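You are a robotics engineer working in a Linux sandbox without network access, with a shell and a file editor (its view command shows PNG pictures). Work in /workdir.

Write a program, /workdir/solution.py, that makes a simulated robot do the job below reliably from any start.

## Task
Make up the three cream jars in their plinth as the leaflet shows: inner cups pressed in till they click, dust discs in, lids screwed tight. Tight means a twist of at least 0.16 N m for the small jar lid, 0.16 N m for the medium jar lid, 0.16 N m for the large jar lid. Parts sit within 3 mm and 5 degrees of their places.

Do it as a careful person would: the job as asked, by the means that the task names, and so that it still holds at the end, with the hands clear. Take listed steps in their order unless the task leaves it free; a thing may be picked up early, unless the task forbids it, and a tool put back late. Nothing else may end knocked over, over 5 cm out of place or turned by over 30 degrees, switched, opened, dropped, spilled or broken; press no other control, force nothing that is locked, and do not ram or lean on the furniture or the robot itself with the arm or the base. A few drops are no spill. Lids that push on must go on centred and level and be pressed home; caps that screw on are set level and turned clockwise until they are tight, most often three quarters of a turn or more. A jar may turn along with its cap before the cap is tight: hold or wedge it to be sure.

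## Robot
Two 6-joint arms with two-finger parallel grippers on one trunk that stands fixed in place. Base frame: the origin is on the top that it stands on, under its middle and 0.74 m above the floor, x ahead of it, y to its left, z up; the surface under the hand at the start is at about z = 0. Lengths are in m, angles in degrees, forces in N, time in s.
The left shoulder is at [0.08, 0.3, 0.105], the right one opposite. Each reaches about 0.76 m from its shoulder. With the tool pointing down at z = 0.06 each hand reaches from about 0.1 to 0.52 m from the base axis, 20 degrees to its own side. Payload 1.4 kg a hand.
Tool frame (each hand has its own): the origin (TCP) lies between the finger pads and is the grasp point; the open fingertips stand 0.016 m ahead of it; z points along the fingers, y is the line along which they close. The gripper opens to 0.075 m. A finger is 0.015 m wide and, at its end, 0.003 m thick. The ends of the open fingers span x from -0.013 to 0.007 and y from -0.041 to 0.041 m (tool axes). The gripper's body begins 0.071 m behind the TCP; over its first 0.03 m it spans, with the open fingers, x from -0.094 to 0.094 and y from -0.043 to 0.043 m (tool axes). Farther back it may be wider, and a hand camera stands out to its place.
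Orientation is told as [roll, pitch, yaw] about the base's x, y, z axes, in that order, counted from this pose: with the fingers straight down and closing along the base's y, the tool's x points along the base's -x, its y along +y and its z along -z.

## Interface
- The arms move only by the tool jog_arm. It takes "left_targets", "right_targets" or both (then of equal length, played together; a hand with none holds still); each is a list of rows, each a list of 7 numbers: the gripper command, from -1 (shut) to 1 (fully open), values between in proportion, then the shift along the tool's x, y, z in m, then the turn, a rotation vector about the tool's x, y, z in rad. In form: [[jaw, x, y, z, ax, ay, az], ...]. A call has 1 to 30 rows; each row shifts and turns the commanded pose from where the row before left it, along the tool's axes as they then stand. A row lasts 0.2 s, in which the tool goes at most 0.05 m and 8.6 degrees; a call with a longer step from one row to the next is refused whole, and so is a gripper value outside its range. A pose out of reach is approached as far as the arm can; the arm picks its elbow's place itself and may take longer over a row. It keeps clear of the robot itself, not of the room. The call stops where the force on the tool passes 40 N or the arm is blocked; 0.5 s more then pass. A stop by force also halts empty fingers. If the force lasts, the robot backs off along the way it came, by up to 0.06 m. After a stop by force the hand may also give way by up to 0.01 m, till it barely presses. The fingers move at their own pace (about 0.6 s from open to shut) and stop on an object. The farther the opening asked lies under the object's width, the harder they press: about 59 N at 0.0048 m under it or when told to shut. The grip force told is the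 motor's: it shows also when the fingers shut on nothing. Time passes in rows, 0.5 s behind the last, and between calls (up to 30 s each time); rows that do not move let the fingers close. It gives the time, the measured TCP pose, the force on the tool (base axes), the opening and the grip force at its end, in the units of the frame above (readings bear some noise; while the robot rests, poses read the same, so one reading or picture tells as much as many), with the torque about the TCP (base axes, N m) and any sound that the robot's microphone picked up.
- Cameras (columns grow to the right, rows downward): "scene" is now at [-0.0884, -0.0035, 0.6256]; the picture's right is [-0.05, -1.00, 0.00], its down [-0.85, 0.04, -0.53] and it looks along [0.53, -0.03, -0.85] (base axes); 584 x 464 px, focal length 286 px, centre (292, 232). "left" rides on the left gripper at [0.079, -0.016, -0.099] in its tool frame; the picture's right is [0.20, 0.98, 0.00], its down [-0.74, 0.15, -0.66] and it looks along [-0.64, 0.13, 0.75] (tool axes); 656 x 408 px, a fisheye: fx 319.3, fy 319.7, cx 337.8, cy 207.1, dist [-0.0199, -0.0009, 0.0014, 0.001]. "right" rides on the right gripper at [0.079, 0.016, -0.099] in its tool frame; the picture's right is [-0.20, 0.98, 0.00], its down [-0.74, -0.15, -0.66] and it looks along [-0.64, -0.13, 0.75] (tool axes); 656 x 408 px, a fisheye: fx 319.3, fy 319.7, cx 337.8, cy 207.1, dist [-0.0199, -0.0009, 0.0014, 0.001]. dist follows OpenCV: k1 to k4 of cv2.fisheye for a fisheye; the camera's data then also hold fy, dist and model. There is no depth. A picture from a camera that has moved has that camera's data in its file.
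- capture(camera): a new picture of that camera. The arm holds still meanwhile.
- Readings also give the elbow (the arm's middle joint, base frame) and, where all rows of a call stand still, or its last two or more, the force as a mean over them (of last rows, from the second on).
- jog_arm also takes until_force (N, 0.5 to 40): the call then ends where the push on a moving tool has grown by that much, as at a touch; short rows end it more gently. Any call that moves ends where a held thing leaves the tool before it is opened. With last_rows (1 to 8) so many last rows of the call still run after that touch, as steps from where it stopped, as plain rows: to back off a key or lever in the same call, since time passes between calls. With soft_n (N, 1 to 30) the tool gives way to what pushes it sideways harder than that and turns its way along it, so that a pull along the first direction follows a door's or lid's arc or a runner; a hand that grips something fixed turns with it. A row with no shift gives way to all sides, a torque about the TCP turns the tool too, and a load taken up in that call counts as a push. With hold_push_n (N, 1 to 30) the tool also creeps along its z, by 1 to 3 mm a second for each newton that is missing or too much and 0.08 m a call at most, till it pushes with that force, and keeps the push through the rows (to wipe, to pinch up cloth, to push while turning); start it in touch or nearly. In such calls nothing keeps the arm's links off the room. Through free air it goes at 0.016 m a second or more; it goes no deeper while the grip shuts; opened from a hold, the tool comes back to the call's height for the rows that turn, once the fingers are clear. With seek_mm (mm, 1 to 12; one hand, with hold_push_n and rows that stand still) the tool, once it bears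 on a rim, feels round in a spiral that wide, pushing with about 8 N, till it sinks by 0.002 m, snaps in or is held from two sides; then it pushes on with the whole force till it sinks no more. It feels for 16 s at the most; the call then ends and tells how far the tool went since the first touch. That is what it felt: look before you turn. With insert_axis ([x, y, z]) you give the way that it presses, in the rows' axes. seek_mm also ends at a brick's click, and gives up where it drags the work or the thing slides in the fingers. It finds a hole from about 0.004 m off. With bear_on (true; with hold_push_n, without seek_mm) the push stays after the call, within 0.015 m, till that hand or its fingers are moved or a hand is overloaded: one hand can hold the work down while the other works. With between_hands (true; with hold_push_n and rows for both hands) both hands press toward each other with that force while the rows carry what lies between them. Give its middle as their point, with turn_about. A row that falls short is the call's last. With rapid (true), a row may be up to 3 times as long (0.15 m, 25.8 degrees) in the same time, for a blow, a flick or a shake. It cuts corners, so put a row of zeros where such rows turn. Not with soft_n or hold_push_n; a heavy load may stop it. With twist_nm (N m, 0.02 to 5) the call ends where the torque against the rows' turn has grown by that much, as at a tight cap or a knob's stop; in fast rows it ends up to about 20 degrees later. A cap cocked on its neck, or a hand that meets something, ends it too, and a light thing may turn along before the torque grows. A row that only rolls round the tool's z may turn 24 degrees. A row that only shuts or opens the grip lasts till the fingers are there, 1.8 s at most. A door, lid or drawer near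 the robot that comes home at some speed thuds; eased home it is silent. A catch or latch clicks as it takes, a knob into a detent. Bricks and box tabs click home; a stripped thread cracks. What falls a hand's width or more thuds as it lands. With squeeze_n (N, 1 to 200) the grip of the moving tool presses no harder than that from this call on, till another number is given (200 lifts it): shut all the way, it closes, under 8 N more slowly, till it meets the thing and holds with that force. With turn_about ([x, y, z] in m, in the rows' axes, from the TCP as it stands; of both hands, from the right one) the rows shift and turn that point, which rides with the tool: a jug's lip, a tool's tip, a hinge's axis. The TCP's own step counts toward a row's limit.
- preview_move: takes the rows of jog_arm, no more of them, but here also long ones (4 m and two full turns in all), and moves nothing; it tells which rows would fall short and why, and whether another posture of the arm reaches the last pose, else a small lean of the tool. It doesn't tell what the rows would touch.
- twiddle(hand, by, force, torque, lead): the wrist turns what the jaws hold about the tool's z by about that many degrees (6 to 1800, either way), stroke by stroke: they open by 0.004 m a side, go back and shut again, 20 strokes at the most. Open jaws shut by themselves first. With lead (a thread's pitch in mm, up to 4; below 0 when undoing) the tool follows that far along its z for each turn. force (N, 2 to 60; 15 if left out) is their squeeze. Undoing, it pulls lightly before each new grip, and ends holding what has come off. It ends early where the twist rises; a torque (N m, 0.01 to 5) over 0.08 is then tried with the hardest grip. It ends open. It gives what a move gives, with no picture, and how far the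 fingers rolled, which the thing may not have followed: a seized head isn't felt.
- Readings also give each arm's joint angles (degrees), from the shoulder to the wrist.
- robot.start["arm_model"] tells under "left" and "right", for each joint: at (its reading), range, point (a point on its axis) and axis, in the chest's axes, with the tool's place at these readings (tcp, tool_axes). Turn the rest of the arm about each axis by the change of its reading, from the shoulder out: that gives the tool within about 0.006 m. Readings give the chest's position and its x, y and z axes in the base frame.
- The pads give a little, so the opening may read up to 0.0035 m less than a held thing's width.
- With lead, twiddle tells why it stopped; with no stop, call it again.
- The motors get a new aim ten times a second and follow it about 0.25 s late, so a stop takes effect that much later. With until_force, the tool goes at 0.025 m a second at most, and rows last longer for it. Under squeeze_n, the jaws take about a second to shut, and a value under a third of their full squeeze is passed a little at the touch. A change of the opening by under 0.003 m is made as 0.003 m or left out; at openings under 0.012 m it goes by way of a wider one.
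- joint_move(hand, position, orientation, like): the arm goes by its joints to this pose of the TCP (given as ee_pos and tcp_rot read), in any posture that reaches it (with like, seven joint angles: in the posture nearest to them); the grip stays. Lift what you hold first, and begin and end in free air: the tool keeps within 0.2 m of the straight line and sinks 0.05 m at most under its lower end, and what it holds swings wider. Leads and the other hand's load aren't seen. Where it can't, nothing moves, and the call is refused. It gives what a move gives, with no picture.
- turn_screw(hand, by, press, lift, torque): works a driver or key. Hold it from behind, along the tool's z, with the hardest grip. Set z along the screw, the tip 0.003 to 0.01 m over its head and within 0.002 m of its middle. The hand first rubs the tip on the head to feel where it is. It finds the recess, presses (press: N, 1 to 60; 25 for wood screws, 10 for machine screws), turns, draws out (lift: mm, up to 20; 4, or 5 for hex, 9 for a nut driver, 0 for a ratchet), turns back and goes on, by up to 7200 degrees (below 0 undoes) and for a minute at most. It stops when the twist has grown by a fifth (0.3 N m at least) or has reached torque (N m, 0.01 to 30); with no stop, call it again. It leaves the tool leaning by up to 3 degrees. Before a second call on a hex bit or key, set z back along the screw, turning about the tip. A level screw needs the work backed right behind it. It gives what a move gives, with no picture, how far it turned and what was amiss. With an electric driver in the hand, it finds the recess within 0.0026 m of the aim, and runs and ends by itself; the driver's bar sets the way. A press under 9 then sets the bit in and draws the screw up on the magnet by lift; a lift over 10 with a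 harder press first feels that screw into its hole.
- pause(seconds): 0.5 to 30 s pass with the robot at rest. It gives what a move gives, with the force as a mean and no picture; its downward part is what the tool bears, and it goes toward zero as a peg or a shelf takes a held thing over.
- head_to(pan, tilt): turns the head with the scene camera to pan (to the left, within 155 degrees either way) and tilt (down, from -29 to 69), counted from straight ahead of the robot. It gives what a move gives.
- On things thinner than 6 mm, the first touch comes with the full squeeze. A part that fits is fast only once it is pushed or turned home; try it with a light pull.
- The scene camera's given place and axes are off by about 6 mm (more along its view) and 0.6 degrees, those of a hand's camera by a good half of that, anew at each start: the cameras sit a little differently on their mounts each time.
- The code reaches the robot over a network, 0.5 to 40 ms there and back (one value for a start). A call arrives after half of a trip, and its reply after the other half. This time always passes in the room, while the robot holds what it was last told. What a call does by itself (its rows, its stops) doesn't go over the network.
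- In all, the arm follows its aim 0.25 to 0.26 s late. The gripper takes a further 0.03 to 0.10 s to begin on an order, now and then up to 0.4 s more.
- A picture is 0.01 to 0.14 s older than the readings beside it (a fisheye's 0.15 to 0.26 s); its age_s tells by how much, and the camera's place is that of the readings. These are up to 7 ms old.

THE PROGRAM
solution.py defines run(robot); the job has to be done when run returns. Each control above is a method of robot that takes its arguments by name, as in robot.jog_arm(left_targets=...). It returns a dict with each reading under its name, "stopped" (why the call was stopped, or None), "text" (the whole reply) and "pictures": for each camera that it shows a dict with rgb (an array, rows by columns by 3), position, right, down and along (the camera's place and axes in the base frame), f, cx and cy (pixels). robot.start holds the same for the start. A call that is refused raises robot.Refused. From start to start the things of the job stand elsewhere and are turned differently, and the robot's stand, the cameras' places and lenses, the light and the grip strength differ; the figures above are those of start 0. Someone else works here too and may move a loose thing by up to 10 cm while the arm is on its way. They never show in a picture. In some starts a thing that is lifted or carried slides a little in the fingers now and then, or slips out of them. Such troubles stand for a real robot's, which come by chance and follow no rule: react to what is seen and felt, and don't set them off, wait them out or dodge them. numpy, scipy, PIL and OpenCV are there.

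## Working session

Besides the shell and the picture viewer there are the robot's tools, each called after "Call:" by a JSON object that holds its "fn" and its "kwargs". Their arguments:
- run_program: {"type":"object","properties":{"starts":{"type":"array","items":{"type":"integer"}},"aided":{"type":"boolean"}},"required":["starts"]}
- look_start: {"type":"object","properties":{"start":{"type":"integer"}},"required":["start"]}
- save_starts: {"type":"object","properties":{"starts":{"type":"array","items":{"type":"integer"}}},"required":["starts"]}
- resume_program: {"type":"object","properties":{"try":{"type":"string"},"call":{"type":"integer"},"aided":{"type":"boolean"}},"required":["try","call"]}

Start 0 reads:
time: 0.0
left_ee_pos: [0.3976, 0.2953, 0.1155]
left_tcp_rot: [-0.4, 0.7, -0.1]
left_ft_force: [-0.9, -0.6, -0.7]
left_moment: [0.01, 0.02, -0.05]
left_gripper_width: 0.075
left_finger_force: 0.0
left_joint angles: [0.5, 25.2, 0.0, 76.0, 79.5, 89.6, 0.4]
left_elbow: [0.192, 0.2992, 0.344]
right_ee_pos: [0.3974, -0.2963, 0.1209]
right_tcp_rot: [0.3, 1.6, 0.0]
right_ft_force: [-0.1, 0.1, -0.5]
right_moment: [0.0, 0.01, -0.02]
right_gripper_width: 0.075
right_finger_force: 0.0
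right_joint angles: [0.4, 26.2, 0.0, 73.4, 82.0, 89.7, 0.4]
right_elbow: [0.1969, -0.2991, 0.3418]
chest position: [0.0001, -0.0, 0.1049]
chest axes: [[1.0, 0.0, 0.0], [0.0, 1.0, 0.0], [0.0, 0.0, 1.0]]
head pan, tilt: [-2.8, 58.3]
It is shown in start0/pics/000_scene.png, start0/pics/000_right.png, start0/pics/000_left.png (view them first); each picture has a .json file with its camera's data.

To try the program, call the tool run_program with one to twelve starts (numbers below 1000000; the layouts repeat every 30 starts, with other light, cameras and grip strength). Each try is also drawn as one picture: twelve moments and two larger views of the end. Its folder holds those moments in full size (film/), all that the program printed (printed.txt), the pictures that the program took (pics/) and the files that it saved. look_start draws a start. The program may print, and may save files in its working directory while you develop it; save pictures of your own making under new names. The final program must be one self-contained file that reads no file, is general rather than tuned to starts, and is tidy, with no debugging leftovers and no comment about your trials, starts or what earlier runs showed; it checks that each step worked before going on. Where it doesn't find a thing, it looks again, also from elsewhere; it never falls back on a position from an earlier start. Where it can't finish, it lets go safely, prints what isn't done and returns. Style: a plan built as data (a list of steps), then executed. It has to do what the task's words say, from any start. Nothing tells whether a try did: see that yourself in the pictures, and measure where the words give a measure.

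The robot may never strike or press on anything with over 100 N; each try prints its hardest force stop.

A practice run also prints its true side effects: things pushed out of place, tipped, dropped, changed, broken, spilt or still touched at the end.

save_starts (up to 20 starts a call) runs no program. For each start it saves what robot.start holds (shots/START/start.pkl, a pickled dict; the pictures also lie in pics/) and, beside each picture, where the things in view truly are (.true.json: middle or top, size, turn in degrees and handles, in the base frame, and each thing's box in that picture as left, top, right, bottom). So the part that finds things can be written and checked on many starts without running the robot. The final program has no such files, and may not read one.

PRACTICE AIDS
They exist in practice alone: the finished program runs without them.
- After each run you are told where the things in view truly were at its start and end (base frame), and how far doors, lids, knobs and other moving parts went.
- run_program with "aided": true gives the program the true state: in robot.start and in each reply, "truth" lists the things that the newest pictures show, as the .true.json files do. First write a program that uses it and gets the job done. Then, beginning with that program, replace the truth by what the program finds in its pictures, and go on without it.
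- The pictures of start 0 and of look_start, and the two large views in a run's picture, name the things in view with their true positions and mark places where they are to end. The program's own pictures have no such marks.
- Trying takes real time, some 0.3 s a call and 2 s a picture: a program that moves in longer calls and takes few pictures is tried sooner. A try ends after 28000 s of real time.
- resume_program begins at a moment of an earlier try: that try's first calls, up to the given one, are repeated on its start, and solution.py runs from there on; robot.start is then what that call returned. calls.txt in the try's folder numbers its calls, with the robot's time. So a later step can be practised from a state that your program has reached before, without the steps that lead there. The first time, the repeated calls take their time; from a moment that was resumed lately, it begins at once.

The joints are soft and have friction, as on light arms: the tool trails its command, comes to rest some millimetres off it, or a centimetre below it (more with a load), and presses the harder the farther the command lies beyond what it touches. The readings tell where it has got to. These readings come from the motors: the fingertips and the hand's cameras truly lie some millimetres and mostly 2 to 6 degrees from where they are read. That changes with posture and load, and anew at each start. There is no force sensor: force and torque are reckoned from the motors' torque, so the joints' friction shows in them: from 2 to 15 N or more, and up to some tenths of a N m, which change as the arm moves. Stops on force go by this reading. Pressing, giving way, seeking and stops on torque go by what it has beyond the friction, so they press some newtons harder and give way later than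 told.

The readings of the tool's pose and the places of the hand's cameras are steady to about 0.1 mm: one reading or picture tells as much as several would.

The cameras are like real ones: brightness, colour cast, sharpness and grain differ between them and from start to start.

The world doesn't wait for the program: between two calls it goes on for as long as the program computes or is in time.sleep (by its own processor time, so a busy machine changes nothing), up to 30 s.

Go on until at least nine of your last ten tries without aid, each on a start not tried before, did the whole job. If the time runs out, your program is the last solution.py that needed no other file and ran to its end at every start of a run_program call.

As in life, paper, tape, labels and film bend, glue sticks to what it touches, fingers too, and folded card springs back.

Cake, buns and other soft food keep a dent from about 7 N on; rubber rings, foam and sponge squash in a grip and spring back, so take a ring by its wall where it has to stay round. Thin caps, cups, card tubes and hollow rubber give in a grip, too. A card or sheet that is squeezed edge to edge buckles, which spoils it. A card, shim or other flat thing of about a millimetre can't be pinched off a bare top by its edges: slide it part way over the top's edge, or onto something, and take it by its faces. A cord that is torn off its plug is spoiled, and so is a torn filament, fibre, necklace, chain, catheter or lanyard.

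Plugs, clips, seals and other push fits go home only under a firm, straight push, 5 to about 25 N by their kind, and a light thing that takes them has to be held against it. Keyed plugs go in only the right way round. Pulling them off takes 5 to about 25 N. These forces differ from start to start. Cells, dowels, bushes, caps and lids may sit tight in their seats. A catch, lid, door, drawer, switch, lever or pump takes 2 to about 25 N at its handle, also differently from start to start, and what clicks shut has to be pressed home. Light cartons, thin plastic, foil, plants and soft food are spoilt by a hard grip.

```bash
cd /workdir; ls -laR . | head -50; cat start0/pics/*.json; nproc; free -g; python3 -V; python3 -c "import cv2, scipy, numpy; print(cv2.__version__, scipy.__version__, numpy.__version__)"
```

```text
.:
total 16
drwxr-xr-x  4 agent agent 4096 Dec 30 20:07 .
drwxr-xr-x 22 root  root  4096 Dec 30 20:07 ..
drwxr-xr-x  2 agent agent 4096 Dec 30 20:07 pics
drwxr-xr-x  3 agent agent 4096 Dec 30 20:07 start0

./pics:
total 8
drwxr-xr-x 2 agent agent 4096 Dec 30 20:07 .
drwxr-xr-x 4 agent agent 4096 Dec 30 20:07 ..

./start0:
total 12
drwxr-xr-x 3 agent agent 4096 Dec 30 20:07 .
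drwxr-xr-x 4 agent agent 4096 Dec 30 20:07 ..
drwxr-xr-x 2 agent agent 4096 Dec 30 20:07 pics

./start0/pics:
total 1096
drwxr-xr-x 2 agent agent   4096 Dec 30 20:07 .
drwxr-xr-x 3 agent agent   4096 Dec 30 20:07 ..
-rw-r--r-- 1 agent agent    274 Jan  1  1970 000_left.json
-rw-r--r-- 1 agent agent 348406 Jan  1  1970 000_left.png
-rw-r--r-- 1 agent agent    274 Jan  1  1970 000_right.json
-rw-r--r-- 1 agent agent 344057 Jan  1  1970 000_right.png
-rw-r--r-- 1 agent agent    199 Jan  1  1970 000_scene.json
-rw-r--r-- 1 agent agent 402805 Jan  1  1970 000_scene.png
{"position": [0.3189, 0.2789, 0.215], "right": [-0.2021, 0.9793, -0.0018], "down": [0.7475, 0.1555, 0.6458], "along": [0.6328, 0.1292, -0.7635], "f": 319.3, "cx": 337.8, "cy": 207.1, "fy": 319.7, "dist": [-0.0199, -0.0009, 0.0014, 0.001], "model": "fisheye", "age_s": 0.185}{"position": [0.3203, -0.2814, 0.2225], "right": [0.2031, 0.9792, 0.0008], "down": [0.758, -0.1577, 0.6328], "along": [0.6198, -0.1279, -0.7743], "f": 319.3, "cx": 337.8, "cy": 207.1, "fy": 319.7, "dist": [-0.0199, -0.0009, 0.0014, 0.001], "model": "fisheye", "age_s": 0.16}{"position": [-0.0884, -0.0035, 0.6256], "right": [-0.049, -0.9988, 0.0], "down": [-0.8497, 0.0417, -0.5256], "along": [0.525, -0.0257, -0.8507], "f": 286.1, "cx": 292.0, "cy": 232.0, "age_s": 0.026}2
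               total        used        free      shared  buff/cache   available
Mem:               3           0           3           0           0           3
Swap:              0           0           0
Python 3.13.15
4.12.0 1.16.1 2.3.5
```

View /workdir/start0/pics/000_scene.png

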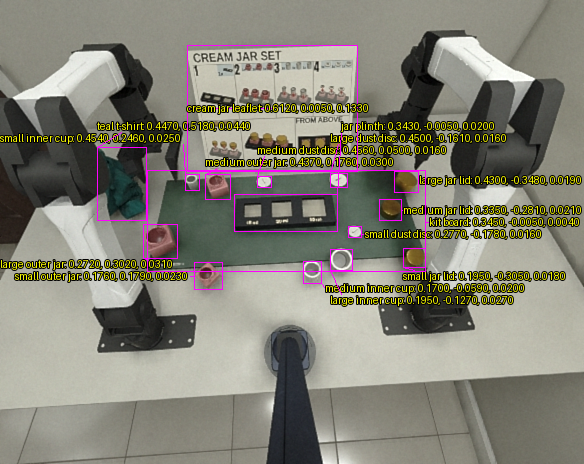

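View /workdir/start0/pics/000_right.png

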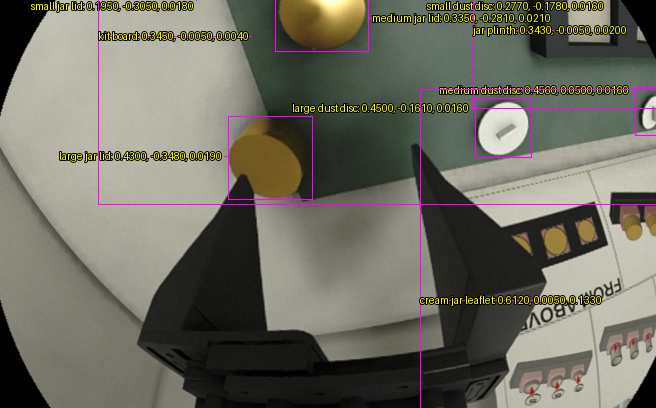

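View /workdir/start0/pics/000_left.png

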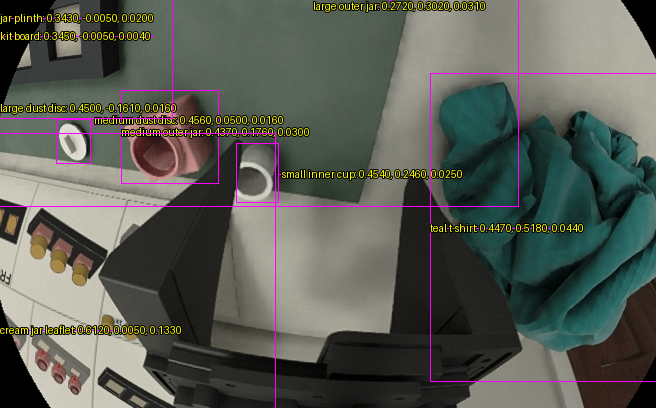

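Call:
{"fn": "save_starts", "kwargs": {"starts": [0,1,2,3,4,5,6,7,8,9,10,11,12,13,14,15,16,17,18,19]}}

```text
shots/0: start.pkl, pics/000_scene.true.json, pics/000_right.true.json, pics/000_left.true.json
shots/1: start.pkl, pics/000_scene.true.json, pics/000_right.true.json, pics/000_left.true.json
shots/2: start.pkl, pics/000_scene.true.json, pics/000_right.true.json, pics/000_left.true.json
shots/3: start.pkl, pics/000_scene.true.json, pics/000_right.true.json, pics/000_left.true.json
shots/4: start.pkl, pics/000_scene.true.json, pics/000_right.true.json, pics/000_left.true.json
shots/5: start.pkl, pics/000_scene.true.json, pics/000_right.true.json, pics/000_left.true.json
shots/6: start.pkl, pics/000_scene.true.json, pics/000_right.true.json, pics/000_left.true.json
shots/7: start.pkl, pics/000_scene.true.json, pics/000_right.true.json, pics/000_left.true.json
shots/8: start.pkl, pics/000_scene.true.json, pics/000_right.true.json, pics/000_left.true.json
shots/9: start.pkl, pics/000_scene.true.json, pics/000_right.true.json, pics/000_left.true.json
shots/10: start.pkl, pics/000_scene.true.json, pics/000_right.true.json, pics/000_left.true.json
shots/11: start.pkl, pics/000_scene.true.json, pics/000_right.true.json, pics/000_left.true.json
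shots/12: start.pkl, pics/000_scene.true.json, pics/000_right.true.json, pics/000_left.true.json
shots/13: start.pkl, pics/000_scene.true.json, pics/000_right.true.json, pics/000_left.true.json
shots/14: start.pkl, pics/000_scene.true.json, pics/000_right.true.json, pics/000_left.true.json
shots/15: start.pkl, pics/000_scene.true.json, pics/000_right.true.json, pics/000_left.true.json
shots/16: start.pkl, pics/000_scene.true.json, pics/000_right.true.json, pics/000_left.true.json
shots/17: start.pkl, pics/000_scene.true.json, pics/000_right.true.json, pics/000_left.true.json
shots/18: start.pkl, pics/000_scene.true.json, pics/000_right.true.json, pics/000_left.true.json
shots/19: start.pkl, pics/000_scene.true.json, pics/000_right.true.json, pics/000_left.true.json
```

Call:
{"fn": "look_start", "kwargs": {"start": 1}}

```text
time: 0.0
left_ee_pos: [0.3932, 0.2963, 0.1159]
left_tcp_rot: [-0.3, 1.7, 0.1]
left_ft_force: [0.1, -0.7, 0.5]
left_moment: [0.04, -0.05, 0.02]
left_gripper_width: 0.075
left_finger_force: 0.0
left_joint angles: [0.4, 25.2, 0.0, 76.0, 80.5, 89.7, 0.6]
left_elbow: [0.192, 0.2992, 0.344]
right_ee_pos: [0.3971, -0.2959, 0.1213]
right_tcp_rot: [0.3, 1.7, -0.1]
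right_ft_force: [0.1, 0.1, -0.1]
right_moment: [0.0, -0.03, 0.0]
right_gripper_width: 0.075
right_finger_force: 0.0
right_joint angles: [0.5, 26.2, 0.0, 73.4, 82.1, 89.6, 0.5]
right_elbow: [0.1969, -0.2989, 0.342]
chest position: [0.0, 0.0002, 0.1051]
chest axes: [[1.0, 0.0, 0.0], [0.0, 1.0, 0.0], [0.0, 0.0, 1.0]]
head pan, tilt: [3.0, 60.6]
pictures: runs/002_start1/pics/000_scene.png, runs/002_start1/pics/000_right.png, runs/002_start1/pics/000_left.png
```

Call:
{"fn": "save_starts", "kwargs": {"starts": [20,21,22,23,24,25,26,27,28,29]}}

```text
shots/20: start.pkl, pics/000_scene.true.json, pics/000_right.true.json, pics/000_left.true.json
shots/21: start.pkl, pics/000_scene.true.json, pics/000_right.true.json, pics/000_left.true.json
shots/22: start.pkl, pics/000_scene.true.json, pics/000_right.true.json, pics/000_left.true.json
shots/23: start.pkl, pics/000_scene.true.json, pics/000_right.true.json, pics/000_left.true.json
shots/24: start.pkl, pics/000_scene.true.json, pics/000_right.true.json, pics/000_left.true.json
shots/25: start.pkl, pics/000_scene.true.json, pics/000_right.true.json, pics/000_left.true.json
shots/26: start.pkl, pics/000_scene.true.json, pics/000_right.true.json, pics/000_left.true.json
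shots/27: start.pkl, pics/000_scene.true.json, pics/000_right.true.json, pics/000_left.true.json
shots/28: start.pkl, pics/000_scene.true.json, pics/000_right.true.json, pics/000_left.true.json
shots/29: start.pkl, pics/000_scene.true.json, pics/000_right.true.json, pics/000_left.true.json
```

```bash
cd /workdir; ls shots/0 shots/0/pics; cat shots/0/pics/000_scene.true.json; python3 -c "
import pickle
d=pickle.load(open('shots/0/start.pkl','rb'))
for k,v in d.items():
    if k=='pictures':
        for c,p in v.items(): print(c,{a:(b if a!='rgb' else b.shape) for a,b in p.items()})
    else: print(k,repr(v))
"
```

```text
shots/0:
pics
start.pkl

shots/0/pics:
000_left.json
000_left.png
000_left.true.json
000_right.json
000_right.png
000_right.true.json
000_scene.json
000_scene.png
000_scene.true.json
{"time_s": 0.0, "things": [{"name": "small outer jar", "centre": [0.176, 0.179, 0.023], "size": [0.042, 0.042, 0.038], "yaw": 132.0, "tilt": 9, "foot_top_z": [0.0, 0.046], "box": [194, 262, 222, 289]}, {"name": "small dust disc", "centre": [0.277, -0.178, 0.016], "size": [0.032, 0.032, 0.016], "yaw": -53.0, "tilt": 0, "foot_top_z": [0.008, 0.024], "box": [348, 226, 361, 237]}, {"name": "medium outer jar", "centre": [0.437, 0.176, 0.03], "size": [0.05, 0.05, 0.043], "yaw": -159.0, "tilt": 0, "foot_top_z": [0.008, 0.051], "box": [205, 174, 230, 199]}, {"name": "medium dust disc", "centre": [0.456, 0.05, 0.016], "size": [0.04, 0.04, 0.016], "yaw": -158.0, "tilt": 0, "foot_top_z": [0.008, 0.024], "box": [257, 176, 271, 187]}, {"name": "large outer jar", "centre": [0.272, 0.302, 0.031], "size": [0.058, 0.058, 0.046], "yaw": -157.0, "tilt": 0, "foot_top_z": [0.008, 0.054], "box": [143, 224, 177, 258]}, {"name": "large dust disc", "centre": [0.45, -0.161, 0.016], "size": [0.048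, 0.048, 0.016], "yaw": -65.0, "tilt": 0, "foot_top_z": [0.008, 0.024], "box": [330, 173, 347, 187]}, {"name": "small inner cup", "centre": [0.454, 0.246, 0.025], "size": [0.032, 0.032, 0.034], "yaw": 109.0, "tilt": 0, "foot_top_z": [0.008, 0.043], "box": [185, 174, 199, 190]}, {"name": "small jar lid", "centre": [0.195, -0.305, 0.018], "size": [0.042, 0.042, 0.025], "yaw": -171.0, "tilt": 17, "foot_top_z": [-0.001, 0.037], "box": [403, 248, 425, 267]}, {"name": "medium inner cup", "centre": [0.17, -0.059, 0.02], "size": [0.04, 0.04, 0.04], "yaw": -12.0, "tilt": 0, "foot_top_z": [0.0, 0.04], "box": [303, 261, 321, 283]}, {"name": "medium jar lid", "centre": [0.335, -0.281, 0.021], "size": [0.05, 0.05, 0.025], "yaw": -90.0, "tilt": 0, "foot_top_z": [0.008, 0.033], "box": [379, 199, 401, 220]}, {"name": "large inner cup", "centre": [0.195, -0.127, 0.027], "size": [0.048, 0.048, 0.042], "yaw": 0.0, "tilt": 21, "foot_top_z": [-0.002, 0.055], "box": [330, 249, 352, 270]}, {"name": "large jar lid", "centre": [0.43, -0.348, 0.019], "size": [0.058, 0.058, 0.025], "yaw": 0.0, "tilt": 14, "foot_top_z": [0.0, 0.038], "box": [394, 171, 418, 192]}, {"name": "teal t-shirt", "centre": [0.447, 0.518, 0.044], "corners": [[0.357, 0.589, 0.003], [0.382, 0.37, 0.007], [0.532, 0.417, 0.002], [0.51, 0.593, 0.061]], "top_z": 0.144, "own_corners": [[0.353, 0.509, 0.004], [0.457, 0.537, 0.002], [0.366, 0.389, 0.012], [0.378, 0.577, 0.001]], "lies_open": 0.12, "neck": [0.557, 0.485, 0.004], "box": [97, 147, 146, 220]}, {"name": "jar plinth", "centre": [0.343, -0.005, 0.02], "size": [0.256, 0.088, 0.024], "yaw": -90.0, "tilt": 0, "foot_top_z": [0.008, 0.032], "box": [234, 194, 337, 231]}, {"name": "kit board", "centre": [0.345, -0.005, 0.004], "size": [0.67, 0.28, 0.008], "yaw": -90.0, "tilt": 0,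 "foot_top_z": [0.0, 0.008], "box": [147, 170, 425, 271]}, {"name": "cream jar leaflet", "centre": [0.612, 0.005, 0.133], "size": [0.42, 0.193, 0.265], "yaw": -90.0, "tilt": 0, "foot_top_z": [0.0, 0.265], "box": [187, 45, 357, 171]}]}stopped None
text 'time: 0.0\nleft_ee_pos: [0.3976, 0.2953, 0.1155]\nleft_tcp_rot: [-0.4, 0.7, -0.1]\nleft_ft_force: [-0.9, -0.6, -0.7]\nleft_moment: [0.01, 0.02, -0.05]\nleft_gripper_width: 0.075\nleft_finger_force: 0.0\nleft_joint angles: [0.5, 25.2, 0.0, 76.0, 79.5, 89.6, 0.4]\nleft_elbow: [0.192, 0.2992, 0.344]\nright_ee_pos: [0.3974, -0.2963, 0.1209]\nright_tcp_rot: [0.3, 1.6, 0.0]\nright_ft_force: [-0.1, 0.1, -0.5]\nright_moment: [0.0, 0.01, -0.02]\nright_gripper_width: 0.075\nright_finger_force: 0.0\nright_joint angles: [0.4, 26.2, 0.0, 73.4, 82.0, 89.7, 0.4]\nright_elbow: [0.1969, -0.2991, 0.3418]\nchest position: [0.0001, -0.0, 0.1049]\nchest axes: [[1.0, 0.0, 0.0], [0.0, 1.0, 0.0], [0.0, 0.0, 1.0]]\nhead pan, tilt: [-2.8, 58.3]'
time 0.0
left_ee_pos [0.3976, 0.2953, 0.1155]
left_tcp_rot [-0.4, 0.7, -0.1]
left_ft_force [-0.9, -0.6, -0.7]
left_moment [0.01, 0.02, -0.05]
left_gripper_width 0.075
left_finger_force 0.0
left_joint angles [0.5, 25.2, 0.0, 76.0, 79.5, 89.6, 0.4]
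left_elbow [0.192, 0.2992, 0.344]
right_ee_pos [0.3974, -0.2963, 0.1209]
right_tcp_rot [0.3, 1.6, 0.0]
right_ft_force [-0.1, 0.1, -0.5]
right_moment [0.0, 0.01, -0.02]
right_gripper_width 0.075
right_finger_force 0.0
right_joint angles [0.4, 26.2, 0.0, 73.4, 82.0, 89.7, 0.4]
right_elbow [0.1969, -0.2991, 0.3418]
chest position [0.0001, -0.0, 0.1049]
chest axes [[1.0, 0.0, 0.0], [0.0, 1.0, 0.0], [0.0, 0.0, 1.0]]
head pan, tilt [-2.8, 58.3]
scene {'position': array([-0.0884, -0.0035,  0.6256]), 'right': array([-0.049 , -0.9988,  0.    ]), 'down': array([-0.8497,  0.0417, -0.5256]), 'along': array([ 0.525 , -0.0257, -0.8507]), 'f': 286.1, 'cx': 292.0, 'cy': 232.0, 'age_s': 0.026, 'rgb': (464, 584, 3)}
right {'position': array([ 0.3203, -0.2814,  0.2225]), 'right': array([2.031e-01, 9.792e-01, 8.000e-04]), 'down': array([ 0.758 , -0.1577,  0.6328]), 'along': array([ 0.6198, -0.1279, -0.7743]), 'f': 319.3, 'cx': 337.8, 'cy': 207.1, 'fy': 319.7, 'dist': array([-0.0199, -0.0009,  0.0014,  0.001 ]), 'model': 'fisheye', 'age_s': 0.16, 'rgb': (408, 656, 3)}
left {'position': array([0.3189, 0.2789, 0.215 ]), 'right': array([-0.2021,  0.9793, -0.0018]), 'down': array([0.7475, 0.1555, 0.6458]), 'along': array([ 0.6328,  0.1292, -0.7635]), 'f': 319.3, 'cx': 337.8, 'cy': 207.1, 'fy': 319.7, 'dist': array([-0.0199, -0.0009,  0.0014,  0.001 ]), 'model': 'fisheye', 'age_s': 0.185, 'rgb': (408, 656, 3)}
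arm_model {'left': {'at': [0.51, 25.21, 0.0, 76.0, 79.47, 89.62, 0.44], 'range': [[-148.0, 173.0], [-88.0, 118.0], [0.0, 0.0], [2.0, 175.0], [-88.0, 88.0], [2.0, 178.0], [-118.0, 118.0]], 'point': [[0.06, 0.3, -0.0409], [0.08, 0.2998, 0.0], [0.08, 0.2998, 0.0], [0.1924, 0.2988, 0.2389], [0.4444, 0.2965, 0.2501], [0.483, 0.2962, 0.1757], [0.4431, 0.2963, 0.1409]], 'axis': [[0.0, 0.0, -1.0], [0.009, 1.0, 0.0], [0.0, 0.0, 0.0], [0.009, 1.0, 0.0], [0.009, 1.0, 0.0], [0.9999, -0.009, -0.0118], [0.0118, 0.0064, 0.9999]], 'slides': [False, False, False, False, False, False, False], 'tcp': [0.3976, 0.2955, 0.0104], 'tool_axes': [[-0.9999, 0.0012, 0.0118], [0.0012, 1.0, -0.0065], [-0.0118, -0.0064, -0.9999]]}, 'right': {'at': [0.4, 26.23, 0.0, 73.44, 81.95, 89.68, 0.43], 'range': [[-148.0, 173.0], [-88.0, 118.0], [0.0, 0.0], [2.0, 175.0], [-88.0, 88.0], [2.0, 178.0], [-118.0, 118.0]], 'point': [[0.06, -0.3, -0.0409], [0.08, -0.2998, 0.0], [0.08, -0.2998, 0.0], [0.1967, -0.299, 0.2369], [0.4483, -0.2973, 0.2549], [0.4857, -0.297, 0.1798], [0.4452, -0.2971, 0.1456]], 'axis': [[0.0, 0.0, 1.0], [-0.0069, 1.0, 0.0], [0.0, 0.0, 0.0], [-0.0069, 1.0, 0.0], [-0.0069, 1.0, 0.0], [-0.9996, -0.0069, 0.0283], [-0.0283, 0.0054, -0.9996]], 'slides': [False, False, False, False, False, False, False], 'tcp': [0.3975, -0.2964, 0.0159], 'tool_axes': [[-0.9996, 0.0006, 0.0283], [0.0008, 1.0, 0.0053], [-0.0283, 0.0054, -0.9996]]}}
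```

View /workdir/runs/002_start1/pics/000_scene.png

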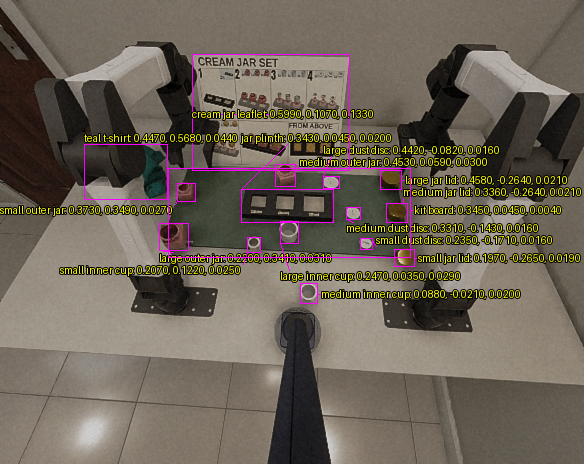

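```bash
cd /workdir; cat > ov.py <<'E'
import json,glob
for s in range(30):
    th={}
    for c in ['scene','left','right']:
        for t in json.load(open(f'shots/{s}/pics/000_{c}.true.json'))['things']: th.setdefault(t['name'],t)
    print('--',s)
    for n in sorted(th,key=lambda n:n.split()[::-1]):
        t=th[n]
        print('   %-20s'%n,t['centre'],t.get('size'),'yaw',t.get('yaw'),'tilt',t.get('tilt'),t.get('foot_top_z'))
E
python3 ov.py | head -210
python3 - <<'E'
import cv2,numpy as np
for k in range(3):
    ims=[]
    for s in range(k*10,k*10+10):
        im=cv2.imread(f'/workdir/shots/{s}/pics/000_scene.png')[20:340,90:490]
        im=cv2.resize(im,None,fx=1.25,fy=1.25,interpolation=cv2.INTER_CUBIC)
        cv2.putText(im,str(s),(5,25),0,0.8,(0,0,255),2)
        ims.append(im)
    ims+= [ims[0]*0]*2
    cv2.imwrite(f'/tmp/ov{k}.png',np.vstack([np.hstack(ims[i*4:i*4+4]) for i in range(3)]))
E
```

```text
-- 0
   kit board            [0.345, -0.005, 0.004] [0.67, 0.28, 0.008] yaw -90.0 tilt 0 [0.0, 0.008]
   large inner cup      [0.195, -0.127, 0.027] [0.048, 0.048, 0.042] yaw 0.0 tilt 21 [-0.002, 0.055]
   medium inner cup     [0.17, -0.059, 0.02] [0.04, 0.04, 0.04] yaw -12.0 tilt 0 [0.0, 0.04]
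   small inner cup      [0.454, 0.246, 0.025] [0.032, 0.032, 0.034] yaw 109.0 tilt 0 [0.008, 0.043]
   large dust disc      [0.45, -0.161, 0.016] [0.048, 0.048, 0.016] yaw -65.0 tilt 0 [0.008, 0.024]
   medium dust disc     [0.456, 0.05, 0.016] [0.04, 0.04, 0.016] yaw -158.0 tilt 0 [0.008, 0.024]
   small dust disc      [0.277, -0.178, 0.016] [0.032, 0.032, 0.016] yaw -53.0 tilt 0 [0.008, 0.024]
   large outer jar      [0.272, 0.302, 0.031] [0.058, 0.058, 0.046] yaw -157.0 tilt 0 [0.008, 0.054]
   medium outer jar     [0.437, 0.176, 0.03] [0.05, 0.05, 0.043] yaw -159.0 tilt 0 [0.008, 0.051]
   small outer jar      [0.176, 0.179, 0.023] [0.042, 0.042, 0.038] yaw 132.0 tilt 9 [0.0, 0.046]
   cream jar leaflet    [0.612, 0.005, 0.133] [0.42, 0.193, 0.265] yaw -90.0 tilt 0 [0.0, 0.265]
   large jar lid        [0.43, -0.348, 0.019] [0.058, 0.058, 0.025] yaw 0.0 tilt 14 [0.0, 0.038]
   medium jar lid       [0.335, -0.281, 0.021] [0.05, 0.05, 0.025] yaw -90.0 tilt 0 [0.008, 0.033]
   small jar lid        [0.195, -0.305, 0.018] [0.042, 0.042, 0.025] yaw -171.0 tilt 17 [-0.001, 0.037]
   jar plinth           [0.343, -0.005, 0.02] [0.256, 0.088, 0.024] yaw -90.0 tilt 0 [0.008, 0.032]
   teal t-shirt         [0.447, 0.518, 0.044] None yaw None tilt None None
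-- 1
   kit board            [0.345, 0.045, 0.004] [0.67, 0.28, 0.008] yaw -90.0 tilt 0 [0.0, 0.008]
   large inner cup      [0.247, 0.035, 0.029] [0.048, 0.048, 0.042] yaw -105.0 tilt 0 [0.008, 0.051]
   medium inner cup     [0.088, -0.021, 0.02] [0.04, 0.04, 0.04] yaw 122.0 tilt 0 [0.0, 0.04]
   small inner cup      [0.207, 0.122, 0.025] [0.032, 0.032, 0.034] yaw 144.0 tilt 0 [0.008, 0.043]
   large dust disc      [0.442, -0.082, 0.016] [0.048, 0.048, 0.016] yaw -6.0 tilt 0 [0.008, 0.024]
   medium dust disc     [0.331, -0.143, 0.016] [0.04, 0.04, 0.016] yaw 0.0 tilt 0 [0.008, 0.024]
   small dust disc      [0.235, -0.171, 0.016] [0.032, 0.032, 0.016] yaw 68.0 tilt 0 [0.008, 0.024]
   large outer jar      [0.22, 0.341, 0.031] [0.058, 0.058, 0.046] yaw -80.0 tilt 0 [0.008, 0.054]
   medium outer jar     [0.453, 0.059, 0.03] [0.05, 0.05, 0.043] yaw 111.0 tilt 0 [0.008, 0.051]
   small outer jar      [0.373, 0.349, 0.027] [0.042, 0.042, 0.038] yaw 10.0 tilt 0 [0.008, 0.046]
   cream jar leaflet    [0.599, 0.107, 0.133] [0.42, 0.193, 0.265] yaw -89.0 tilt 0 [0.0, 0.265]
   large jar lid        [0.458, -0.264, 0.021] [0.058, 0.058, 0.025] yaw 149.0 tilt 0 [0.008, 0.033]
   medium jar lid       [0.336, -0.264, 0.021] [0.05, 0.05, 0.025] yaw 165.0 tilt 0 [0.008, 0.033]
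   small jar lid        [0.197, -0.265, 0.019] [0.042, 0.042, 0.025] yaw 118.0 tilt 19 [-0.003, 0.04]
   jar plinth           [0.343, 0.045, 0.02] [0.256, 0.088, 0.024] yaw -90.0 tilt 0 [0.008, 0.032]
   teal t-shirt         [0.447, 0.568, 0.044] None yaw None tilt None None
-- 2
   kit board            [0.345, -0.005, 0.004] [0.67, 0.28, 0.008] yaw -90.0 tilt 0 [0.0, 0.008]
   large inner cup      [0.231, -0.139, 0.029] [0.048, 0.048, 0.042] yaw 103.0 tilt 0 [0.008, 0.051]
   medium inner cup     [0.251, -0.067, 0.028] [0.04, 0.04, 0.04] yaw 113.0 tilt 0 [0.008, 0.048]
   small inner cup      [0.265, 0.12, 0.025] [0.032, 0.032, 0.034] yaw 69.0 tilt 0 [0.008, 0.043]
   large dust disc      [0.361, -0.209, 0.016] [0.048, 0.048, 0.016] yaw -79.0 tilt 0 [0.008, 0.024]
   medium dust disc     [0.449, -0.109, 0.016] [0.04, 0.04, 0.016] yaw 62.0 tilt 0 [0.008, 0.024]
   small dust disc      [0.143, -0.015, 0.008] [0.032, 0.032, 0.016] yaw 36.0 tilt 0 [0.0, 0.016]
   large outer jar      [0.372, 0.316, 0.031] [0.058, 0.058, 0.046] yaw -61.0 tilt 0 [0.008, 0.054]
   medium outer jar     [0.453, 0.136, 0.03] [0.05, 0.05, 0.043] yaw -178.0 tilt 0 [0.008, 0.051]
   small outer jar      [0.253, 0.264, 0.027] [0.042, 0.042, 0.038] yaw -1.0 tilt 0 [0.008, 0.046]
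   cream jar leaflet    [0.603, -0.034, 0.133] [0.42, 0.193, 0.265] yaw -89.0 tilt 0 [0.0, 0.265]
   large jar lid        [0.387, -0.419, 0.013] [0.058, 0.058, 0.025] yaw 90.0 tilt 0 [0.0, 0.025]
   medium jar lid       [0.521, -0.367, 0.013] [0.05, 0.05, 0.025] yaw -100.0 tilt 0 [0.0, 0.025]
   small jar lid        [0.196, -0.239, 0.018] [0.042, 0.042, 0.025] yaw 101.0 tilt 18 [-0.001, 0.038]
   jar plinth           [0.343, -0.005, 0.02] [0.256, 0.088, 0.024] yaw -90.0 tilt 0 [0.008, 0.032]
   teal t-shirt         [0.447, 0.518, 0.044] None yaw None tilt None None
-- 3
   kit board            [0.345, -0.105, 0.004] [0.67, 0.28, 0.008] yaw -90.0 tilt 0 [0.0, 0.008]
   large inner cup      [0.149, -0.089, 0.021] [0.048, 0.048, 0.042] yaw 88.0 tilt 0 [0.0, 0.043]
   medium inner cup     [0.23, -0.173, 0.028] [0.04, 0.04, 0.04] yaw 37.0 tilt 0 [0.008, 0.048]
   small inner cup      [0.259, 0.006, 0.025] [0.032, 0.032, 0.034] yaw 34.0 tilt 0 [0.008, 0.043]
   large dust disc      [0.434, -0.31, 0.016] [0.048, 0.048, 0.016] yaw -169.0 tilt 0 [0.008, 0.024]
   medium dust disc     [0.455, -0.229, 0.016] [0.04, 0.04, 0.016] yaw -156.0 tilt 0 [0.008, 0.024]
   small dust disc      [0.156, -0.323, 0.008] [0.032, 0.032, 0.016] yaw 35.0 tilt 0 [0.0, 0.016]
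   large outer jar      [0.275, 0.1, 0.031] [0.058, 0.058, 0.046] yaw 86.0 tilt 0 [0.008, 0.054]
   medium outer jar     [0.44, 0.096, 0.03] [0.05, 0.05, 0.043] yaw 148.0 tilt 0 [0.008, 0.051]
   small outer jar      [0.242, 0.212, 0.027] [0.042, 0.042, 0.038] yaw 124.0 tilt 0 [0.008, 0.046]
   cream jar leaflet    [0.612, -0.103, 0.133] [0.42, 0.193, 0.265] yaw -90.0 tilt 0 [0.0, 0.265]
   large jar lid        [0.376, -0.431, 0.021] [0.058, 0.058, 0.025] yaw 30.0 tilt 0 [0.008, 0.033]
   medium jar lid       [0.507, -0.403, 0.017] [0.05, 0.05, 0.025] yaw -69.0 tilt 10 [-0.001, 0.035]
   small jar lid        [0.26, -0.429, 0.021] [0.042, 0.042, 0.025] yaw 73.0 tilt 0 [0.008, 0.033]
   jar plinth           [0.343, -0.105, 0.02] [0.256, 0.088, 0.024] yaw -90.0 tilt 0 [0.008, 0.032]
   teal t-shirt         [0.447, 0.418, 0.044] None yaw None tilt None None
-- 4
   kit board            [0.345, -0.055, 0.004] [0.67, 0.28, 0.008] yaw -90.0 tilt 0 [0.0, 0.008]
   large inner cup      [0.118, -0.116, 0.021] [0.048, 0.048, 0.042] yaw -118.0 tilt 0 [0.0, 0.043]
   medium inner cup     [0.19, -0.01, 0.024] [0.04, 0.04, 0.04] yaw 103.0 tilt 20 [-0.003, 0.05]
   small inner cup      [0.218, 0.091, 0.025] [0.032, 0.032, 0.034] yaw -62.0 tilt 0 [0.008, 0.043]
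   large dust disc      [0.467, -0.27, 0.016] [0.048, 0.048, 0.016] yaw -77.0 tilt 0 [0.008, 0.024]
   medium dust disc     [0.443, -0.146, 0.016] [0.04, 0.04, 0.016] yaw 92.0 tilt 0 [0.008, 0.024]
   small dust disc      [0.232, -0.126, 0.016] [0.032, 0.032, 0.016] yaw -91.0 tilt 0 [0.008, 0.024]
   large outer jar      [0.354, 0.23, 0.031] [0.058, 0.058, 0.046] yaw 62.0 tilt 0 [0.008, 0.054]
   medium outer jar     [0.455, 0.138, 0.03] [0.05, 0.05, 0.043] yaw 173.0 tilt 0 [0.008, 0.051]
   small outer jar      [0.209, 0.188, 0.027] [0.042, 0.042, 0.038] yaw -79.0 tilt 0 [0.008, 0.046]
   cream jar leaflet    [0.62, 0.052, 0.133] [0.42, 0.193, 0.265] yaw -89.0 tilt 0 [0.0, 0.265]
   large jar lid        [0.429, -0.406, 0.018] [0.058, 0.058, 0.025] yaw -51.0 tilt 11 [-0.002, 0.038]
   medium jar lid       [0.348, -0.398, 0.019] [0.05, 0.05, 0.025] yaw 93.0 tilt 16 [0.0, 0.038]
   small jar lid        [0.192, -0.329, 0.018] [0.042, 0.042, 0.025] yaw -112.0 tilt 15 [-0.002, 0.037]
   jar plinth           [0.343, -0.055, 0.02] [0.256, 0.088, 0.024] yaw -90.0 tilt 0 [0.008, 0.032]
   teal t-shirt         [0.447, 0.468, 0.044] None yaw None tilt None None
-- 5
   kit board            [0.345, 0.045, 0.004] [0.67, 0.28, 0.008] yaw -90.0 tilt 0 [0.0, 0.008]
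   large inner cup      [0.254, -0.058, 0.029] [0.048, 0.048, 0.042] yaw 26.0 tilt 0 [0.008, 0.051]
   medium inner cup     [0.185, -0.134, 0.023] [0.04, 0.04, 0.04] yaw -114.0 tilt 16 [-0.003, 0.049]
   small inner cup      [0.221, 0.127, 0.025] [0.032, 0.032, 0.034] yaw -76.0 tilt 0 [0.008, 0.043]
   large dust disc      [0.428, -0.13, 0.016] [0.048, 0.048, 0.016] yaw -112.0 tilt 0 [0.008, 0.024]
   medium dust disc     [0.343, -0.157, 0.016] [0.04, 0.04, 0.016] yaw -174.0 tilt 0 [0.008, 0.024]
   small dust disc      [0.145, 0.004, 0.008] [0.032, 0.032, 0.016] yaw -157.0 tilt 0 [0.0, 0.016]
   large outer jar      [0.334, 0.314, 0.031] [0.058, 0.058, 0.046] yaw 139.0 tilt 0 [0.008, 0.054]
   medium outer jar     [0.438, -0.021, 0.03] [0.05, 0.05, 0.043] yaw 0.0 tilt 0 [0.008, 0.051]
   small outer jar      [0.227, 0.223, 0.027] [0.042, 0.042, 0.038] yaw 21.0 tilt 0 [0.008, 0.046]
   cream jar leaflet    [0.62, 0.068, 0.133] [0.42, 0.193, 0.265] yaw -91.0 tilt 0 [0.0, 0.265]
   large jar lid        [0.388, -0.232, 0.021] [0.058, 0.058, 0.025] yaw 28.0 tilt 0 [0.008, 0.033]
   medium jar lid       [0.462, -0.322, 0.013] [0.05, 0.05, 0.025] yaw -58.0 tilt 0 [0.0, 0.025]
   small jar lid        [0.213, -0.283, 0.019] [0.042, 0.042, 0.025] yaw 148.0 tilt 19 [-0.001, 0.039]
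   jar plinth           [0.343, 0.045, 0.02] [0.256, 0.088, 0.024] yaw -90.0 tilt 0 [0.008, 0.032]
   teal t-shirt         [0.447, 0.568, 0.044] None yaw None tilt None None
-- 6
   kit board            [0.345, -0.055, 0.004] [0.67, 0.28, 0.008] yaw -90.0 tilt 0 [0.0, 0.008]
   large inner cup      [0.192, -0.224, 0.026] [0.048, 0.048, 0.042] yaw 128.0 tilt 18 [-0.005, 0.057]
   medium inner cup     [0.12, -0.038, 0.02] [0.04, 0.04, 0.04] yaw 127.0 tilt 0 [0.0, 0.04]
   small inner cup      [0.249, 0.031, 0.025] [0.032, 0.032, 0.034] yaw -90.0 tilt 0 [0.008, 0.043]
   large dust disc      [0.4, -0.225, 0.016] [0.048, 0.048, 0.016] yaw 173.0 tilt 0 [0.008, 0.024]
   medium dust disc     [0.44, -0.057, 0.016] [0.04, 0.04, 0.016] yaw 9.0 tilt 0 [0.008, 0.024]
   small dust disc      [0.131, -0.128, 0.008] [0.032, 0.032, 0.016] yaw -102.0 tilt 0 [0.0, 0.016]
   large outer jar      [0.377, 0.177, 0.031] [0.058, 0.058, 0.046] yaw -18.0 tilt 0 [0.008, 0.054]
   medium outer jar     [0.461, 0.052, 0.03] [0.05, 0.05, 0.043] yaw -98.0 tilt 0 [0.008, 0.051]
   small outer jar      [0.089, 0.1, 0.019] [0.042, 0.042, 0.038] yaw -51.0 tilt 0 [0.0, 0.038]
   cream jar leaflet    [0.612, -0.051, 0.133] [0.42, 0.193, 0.265] yaw -90.0 tilt 0 [0.0, 0.265]
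   large jar lid        [0.419, -0.405, 0.018] [0.058, 0.058, 0.025] yaw -73.0 tilt 11 [-0.001, 0.037]
   medium jar lid       [0.32, -0.413, 0.017] [0.05, 0.05, 0.025] yaw -116.0 tilt 10 [-0.001, 0.035]
   small jar lid        [0.251, -0.399, 0.018] [0.042, 0.042, 0.025] yaw 94.0 tilt 17 [0.0, 0.037]
   jar plinth           [0.343, -0.055, 0.02] [0.256, 0.088, 0.024] yaw -90.0 tilt 0 [0.008, 0.032]
   teal t-shirt         [0.447, 0.468, 0.044] None yaw None tilt None None
-- 7
   kit board            [0.345, 0.045, 0.004] [0.67, 0.28, 0.008] yaw -90.0 tilt 0 [0.0, 0.008]
   large inner cup      [0.112, -0.05, 0.021] [0.048, 0.048, 0.042] yaw 87.0 tilt 0 [0.0, 0.043]
   medium inner cup     [0.238, 0.013, 0.028] [0.04, 0.04, 0.04] yaw 85.0 tilt 0 [0.008, 0.048]
   small inner cup      [0.222, 0.149, 0.025] [0.032, 0.032, 0.034] yaw -70.0 tilt 0 [0.008, 0.043]
   large dust disc      [0.471, -0.04, 0.016] [0.048, 0.048, 0.016] yaw -177.0 tilt 0 [0.008, 0.024]
   medium dust disc     [0.331, -0.143, 0.016] [0.04, 0.04, 0.016] yaw 0.0 tilt 0 [0.008, 0.024]
   small dust disc      [0.094, -0.155, 0.008] [0.032, 0.032, 0.016] yaw 112.0 tilt 0 [0.0, 0.016]
   large outer jar      [0.25, 0.435, 0.023] [0.058, 0.058, 0.046] yaw 39.0 tilt 0 [0.0, 0.046]
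   medium outer jar     [0.435, 0.18, 0.03] [0.05, 0.05, 0.043] yaw 25.0 tilt 0 [0.008, 0.051]
   small outer jar      [0.258, 0.301, 0.027] [0.042, 0.042, 0.038] yaw 4.0 tilt 0 [0.008, 0.046]
   cream jar leaflet    [0.608, 0.045, 0.133] [0.42, 0.193, 0.265] yaw -90.0 tilt 0 [0.0, 0.265]
   large jar lid        [0.354, -0.311, 0.017] [0.058, 0.058, 0.025] yaw -16.0 tilt 10 [-0.001, 0.036]
   medium jar lid       [0.444, -0.248, 0.021] [0.05, 0.05, 0.025] yaw 117.0 tilt 0 [0.008, 0.033]
   small jar lid        [0.23, -0.214, 0.021] [0.042, 0.042, 0.025] yaw -14.0 tilt 0 [0.008, 0.033]
   jar plinth           [0.343, 0.045, 0.02] [0.256, 0.088, 0.024] yaw -90.0 tilt 0 [0.008, 0.032]
   teal t-shirt         [0.447, 0.568, 0.044] None yaw None tilt None None
-- 8
   kit board            [0.295, -0.005, 0.004] [0.67, 0.28, 0.008] yaw -90.0 tilt 0 [0.0, 0.008]
   large inner cup      [0.138, -0.085, 0.025] [0.048, 0.048, 0.042] yaw -70.0 tilt 15 [-0.003, 0.054]
   medium inner cup     [0.163, -0.009, 0.028] [0.04, 0.04, 0.04] yaw -135.0 tilt 0 [0.008, 0.048]
   small inner cup      [0.213, 0.122, 0.025] [0.032, 0.032, 0.034] yaw -164.0 tilt 0 [0.008, 0.043]
   large dust disc      [0.391, -0.143, 0.016] [0.048, 0.048, 0.016] yaw 134.0 tilt 0 [0.008, 0.024]
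   medium dust disc     [0.281, -0.193, 0.016] [0.04, 0.04, 0.016] yaw 0.0 tilt 0 [0.008, 0.024]
   small dust disc      [0.042, -0.095, 0.008] [0.032, 0.032, 0.016] yaw 150.0 tilt 0 [0.0, 0.016]
   large outer jar      [0.332, 0.287, 0.031] [0.058, 0.058, 0.046] yaw 133.0 tilt 0 [0.008, 0.054]
   medium outer jar     [0.314, 0.194, 0.03] [0.05, 0.05, 0.043] yaw 145.0 tilt 0 [0.008, 0.051]
   small outer jar      [0.161, 0.203, 0.027] [0.042, 0.042, 0.038] yaw 76.0 tilt 0 [0.008, 0.046]
   cream jar leaflet    [0.56, -0.014, 0.133] [0.42, 0.193, 0.265] yaw -89.0 tilt 0 [0.0, 0.265]
   large jar lid        [0.406, -0.336, 0.021] [0.058, 0.058, 0.025] yaw 45.0 tilt 0 [0.008, 0.033]
   medium jar lid       [0.394, -0.243, 0.021] [0.05, 0.05, 0.025] yaw 13.0 tilt 0 [0.008, 0.033]
   small jar lid        [0.147, -0.254, 0.019] [0.042, 0.042, 0.025] yaw 54.0 tilt 19 [-0.003, 0.04]
   jar plinth           [0.293, -0.005, 0.02] [0.256, 0.088, 0.024] yaw -90.0 tilt 0 [0.008, 0.032]
   teal t-shirt         [0.397, 0.518, 0.044] None yaw None tilt None None
-- 9
   kit board            [0.345, -0.055, 0.004] [0.67, 0.28, 0.008] yaw -90.0 tilt 0 [0.0, 0.008]
   large inner cup      [0.169, -0.008, 0.021] [0.048, 0.048, 0.042] yaw -106.0 tilt 0 [0.0, 0.043]
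   medium inner cup     [0.072, -0.146, 0.02] [0.04, 0.04, 0.04] yaw 126.0 tilt 0 [0.0, 0.04]
   small inner cup      [0.251, 0.011, 0.025] [0.032, 0.032, 0.034] yaw -149.0 tilt 0 [0.008, 0.043]
   large dust disc      [0.424, -0.234, 0.016] [0.048, 0.048, 0.016] yaw 27.0 tilt 0 [0.008, 0.024]
   medium dust disc     [0.435, -0.16, 0.016] [0.04, 0.04, 0.016] yaw -167.0 tilt 0 [0.008, 0.024]
   small dust disc      [0.15, -0.148, 0.008] [0.032, 0.032, 0.016] yaw 4.0 tilt 0 [0.0, 0.016]
   large outer jar      [0.275, 0.287, 0.03] [0.058, 0.058, 0.046] yaw -36.0 tilt 11 [0.0, 0.061]
   medium outer jar     [0.438, -0.032, 0.03] [0.05, 0.05, 0.043] yaw 111.0 tilt 0 [0.008, 0.051]
   small outer jar      [0.362, 0.247, 0.027] [0.042, 0.042, 0.038] yaw -7.0 tilt 0 [0.008, 0.046]
   cream jar leaflet    [0.615, -0.082, 0.133] [0.42, 0.193, 0.265] yaw -91.0 tilt 0 [0.0, 0.265]
   large jar lid        [0.35, -0.407, 0.018] [0.058, 0.058, 0.025] yaw -81.0 tilt 11 [-0.001, 0.036]
   medium jar lid       [0.32, -0.311, 0.021] [0.05, 0.05, 0.025] yaw -84.0 tilt 0 [0.008, 0.033]
   small jar lid        [0.269, -0.4, 0.018] [0.042, 0.042, 0.025] yaw 165.0 tilt 17 [-0.001, 0.037]
   jar plinth           [0.343, -0.055, 0.02] [0.256, 0.088, 0.024] yaw -90.0 tilt 0 [0.008, 0.032]
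   teal t-shirt         [0.447, 0.468, 0.044] None yaw None tilt None None
-- 10
   kit board            [0.295, -0.005, 0.004] [0.67, 0.28, 0.008] yaw -90.0 tilt 0 [0.0, 0.008]
   large inner cup      [-0.017, -0.121, 0.021] [0.048, 0.048, 0.042] yaw 23.0 tilt 0 [0.0, 0.043]
   medium inner cup     [0.184, 0.019, 0.028] [0.04, 0.04, 0.04] yaw -26.0 tilt 0 [0.008, 0.048]
   small inner cup      [0.199, 0.081, 0.025] [0.032, 0.032, 0.034] yaw -90.0 tilt 0 [0.008, 0.043]
   large dust disc      [0.404, -0.169, 0.016] [0.048, 0.048, 0.016] yaw -69.0 tilt 0 [0.008, 0.024]
   medium dust disc     [0.277, -0.224, 0.016] [0.04, 0.04, 0.016] yaw 165.0 tilt 0 [0.008, 0.024]
   small dust disc      [0.102, -0.118, 0.008] [0.032, 0.032, 0.016] yaw -89.0 tilt 0 [0.0, 0.016]
   large outer jar      [0.255, 0.389, 0.023] [0.058, 0.058, 0.046] yaw 114.0 tilt 0 [0.0, 0.046]
   medium outer jar     [0.374, 0.206, 0.03] [0.05, 0.05, 0.043] yaw 47.0 tilt 0 [0.008, 0.051]
   small outer jar      [0.201, 0.147, 0.027] [0.042, 0.042, 0.038] yaw 1.0 tilt 0 [0.008, 0.046]
   cream jar leaflet    [0.555, 0.005, 0.133] [0.42, 0.193, 0.265] yaw -89.0 tilt 0 [0.0, 0.265]
   large jar lid        [0.419, -0.315, 0.021] [0.058, 0.058, 0.025] yaw 79.0 tilt 0 [0.008, 0.033]
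   medium jar lid       [0.276, -0.329, 0.021] [0.05, 0.05, 0.025] yaw -77.0 tilt 0 [0.008, 0.033]
   small jar lid        [0.172, -0.309, 0.021] [0.042, 0.042, 0.025] yaw -161.0 tilt 0 [0.008, 0.033]
   jar plinth           [0.293, -0.005, 0.02] [0.256, 0.088, 0.024] yaw -90.0 tilt 0 [0.008, 0.032]
   teal t-shirt         [0.397, 0.518, 0.044] None yaw None tilt None None
-- 11
   kit board            [0.345, 0.045, 0.004] [0.67, 0.28, 0.008] yaw -90.0 tilt 0 [0.0, 0.008]
   large inner cup      [0.217, -0.011, 0.029] [0.048, 0.048, 0.042] yaw -19.0 tilt 0 [0.008, 0.051]
   medium inner cup     [0.245, 0.079, 0.028] [0.04, 0.04, 0.04] yaw 84.0 tilt 0 [0.008, 0.048]
   small inner cup      [0.256, 0.194, 0.025] [0.032, 0.032, 0.034] yaw -28.0 tilt 0 [0.008, 0.043]
   large dust disc      [0.359, -0.129, 0.016] [0.048, 0.048, 0.016] yaw 125.0 tilt 0 [0.008, 0.024]
   medium dust disc     [0.468, -0.119, 0.016] [0.04, 0.04, 0.016] yaw 165.0 tilt 0 [0.008, 0.024]
   small dust disc      [0.239, -0.113, 0.016] [0.032, 0.032, 0.016] yaw -80.0 tilt 0 [0.008, 0.024]
   large outer jar      [0.348, 0.303, 0.031] [0.058, 0.058, 0.046] yaw 81.0 tilt 0 [0.008, 0.054]
   medium outer jar     [0.45, 0.258, 0.03] [0.05, 0.05, 0.043] yaw -39.0 tilt 0 [0.008, 0.051]
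   small outer jar      [0.234, 0.33, 0.027] [0.042, 0.042, 0.038] yaw -144.0 tilt 0 [0.008, 0.046]
   cream jar leaflet    [0.613, 0.082, 0.133] [0.42, 0.193, 0.265] yaw -90.0 tilt 0 [0.0, 0.265]
   large jar lid        [0.483, -0.243, 0.021] [0.058, 0.058, 0.025] yaw 120.0 tilt 0 [0.008, 0.033]
   medium jar lid       [0.434, -0.364, 0.013] [0.05, 0.05, 0.025] yaw -59.0 tilt 0 [0.0, 0.025]
   small jar lid        [0.193, -0.238, 0.018] [0.042, 0.042, 0.025] yaw -37.0 tilt 16 [-0.002, 0.038]
   jar plinth           [0.343, 0.045, 0.02] [0.256, 0.088, 0.024] yaw -90.0 tilt 0 [0.008, 0.032]
   teal t-shirt         [0.447, 0.568, 0.044] None yaw None tilt None None
-- 12
   kit board            [0.345, 0.045, 0.004] [0.67, 0.28, 0.008] yaw -90.0 tilt 0 [0.0, 0.008]
   large inner cup      [0.155, 0.075, 0.021] [0.048, 0.048, 0.042] yaw -91.0 tilt 0 [0.0, 0.043]
   medium inner cup     [0.176, -0.048, 0.02] [0.04, 0.04, 0.04] yaw 23.0 tilt 0 [0.0, 0.04]
   small inner cup      [0.448, 0.288, 0.025] [0.032, 0.032, 0.034] yaw -101.0 tilt 0 [0.008, 0.043]
   large dust disc      [0.413, -0.157, 0.016] [0.048, 0.048, 0.016] yaw -37.0 tilt 0 [0.008, 0.024]Traceback (most recent call last):
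  File "/workdir/ov.py", line 9, in <module>
    print('   %-20s'%n,t['centre'],t.get('size'),'yaw',t.get('yaw'),'tilt',t.get('tilt'),t.get('foot_top_z'))
    ~~~~~^^^^^^^^^^^^^^^^^^^^^^^^^^^^^^^^^^^^^^^^^^^^^^^^^^^^^^^^^^^^^^^^^^^^^^^^^^^^^^^^^^^^^^^^^^^^^^^^^^^^
BrokenPipeError: [Errno 32] Broken pipe
```

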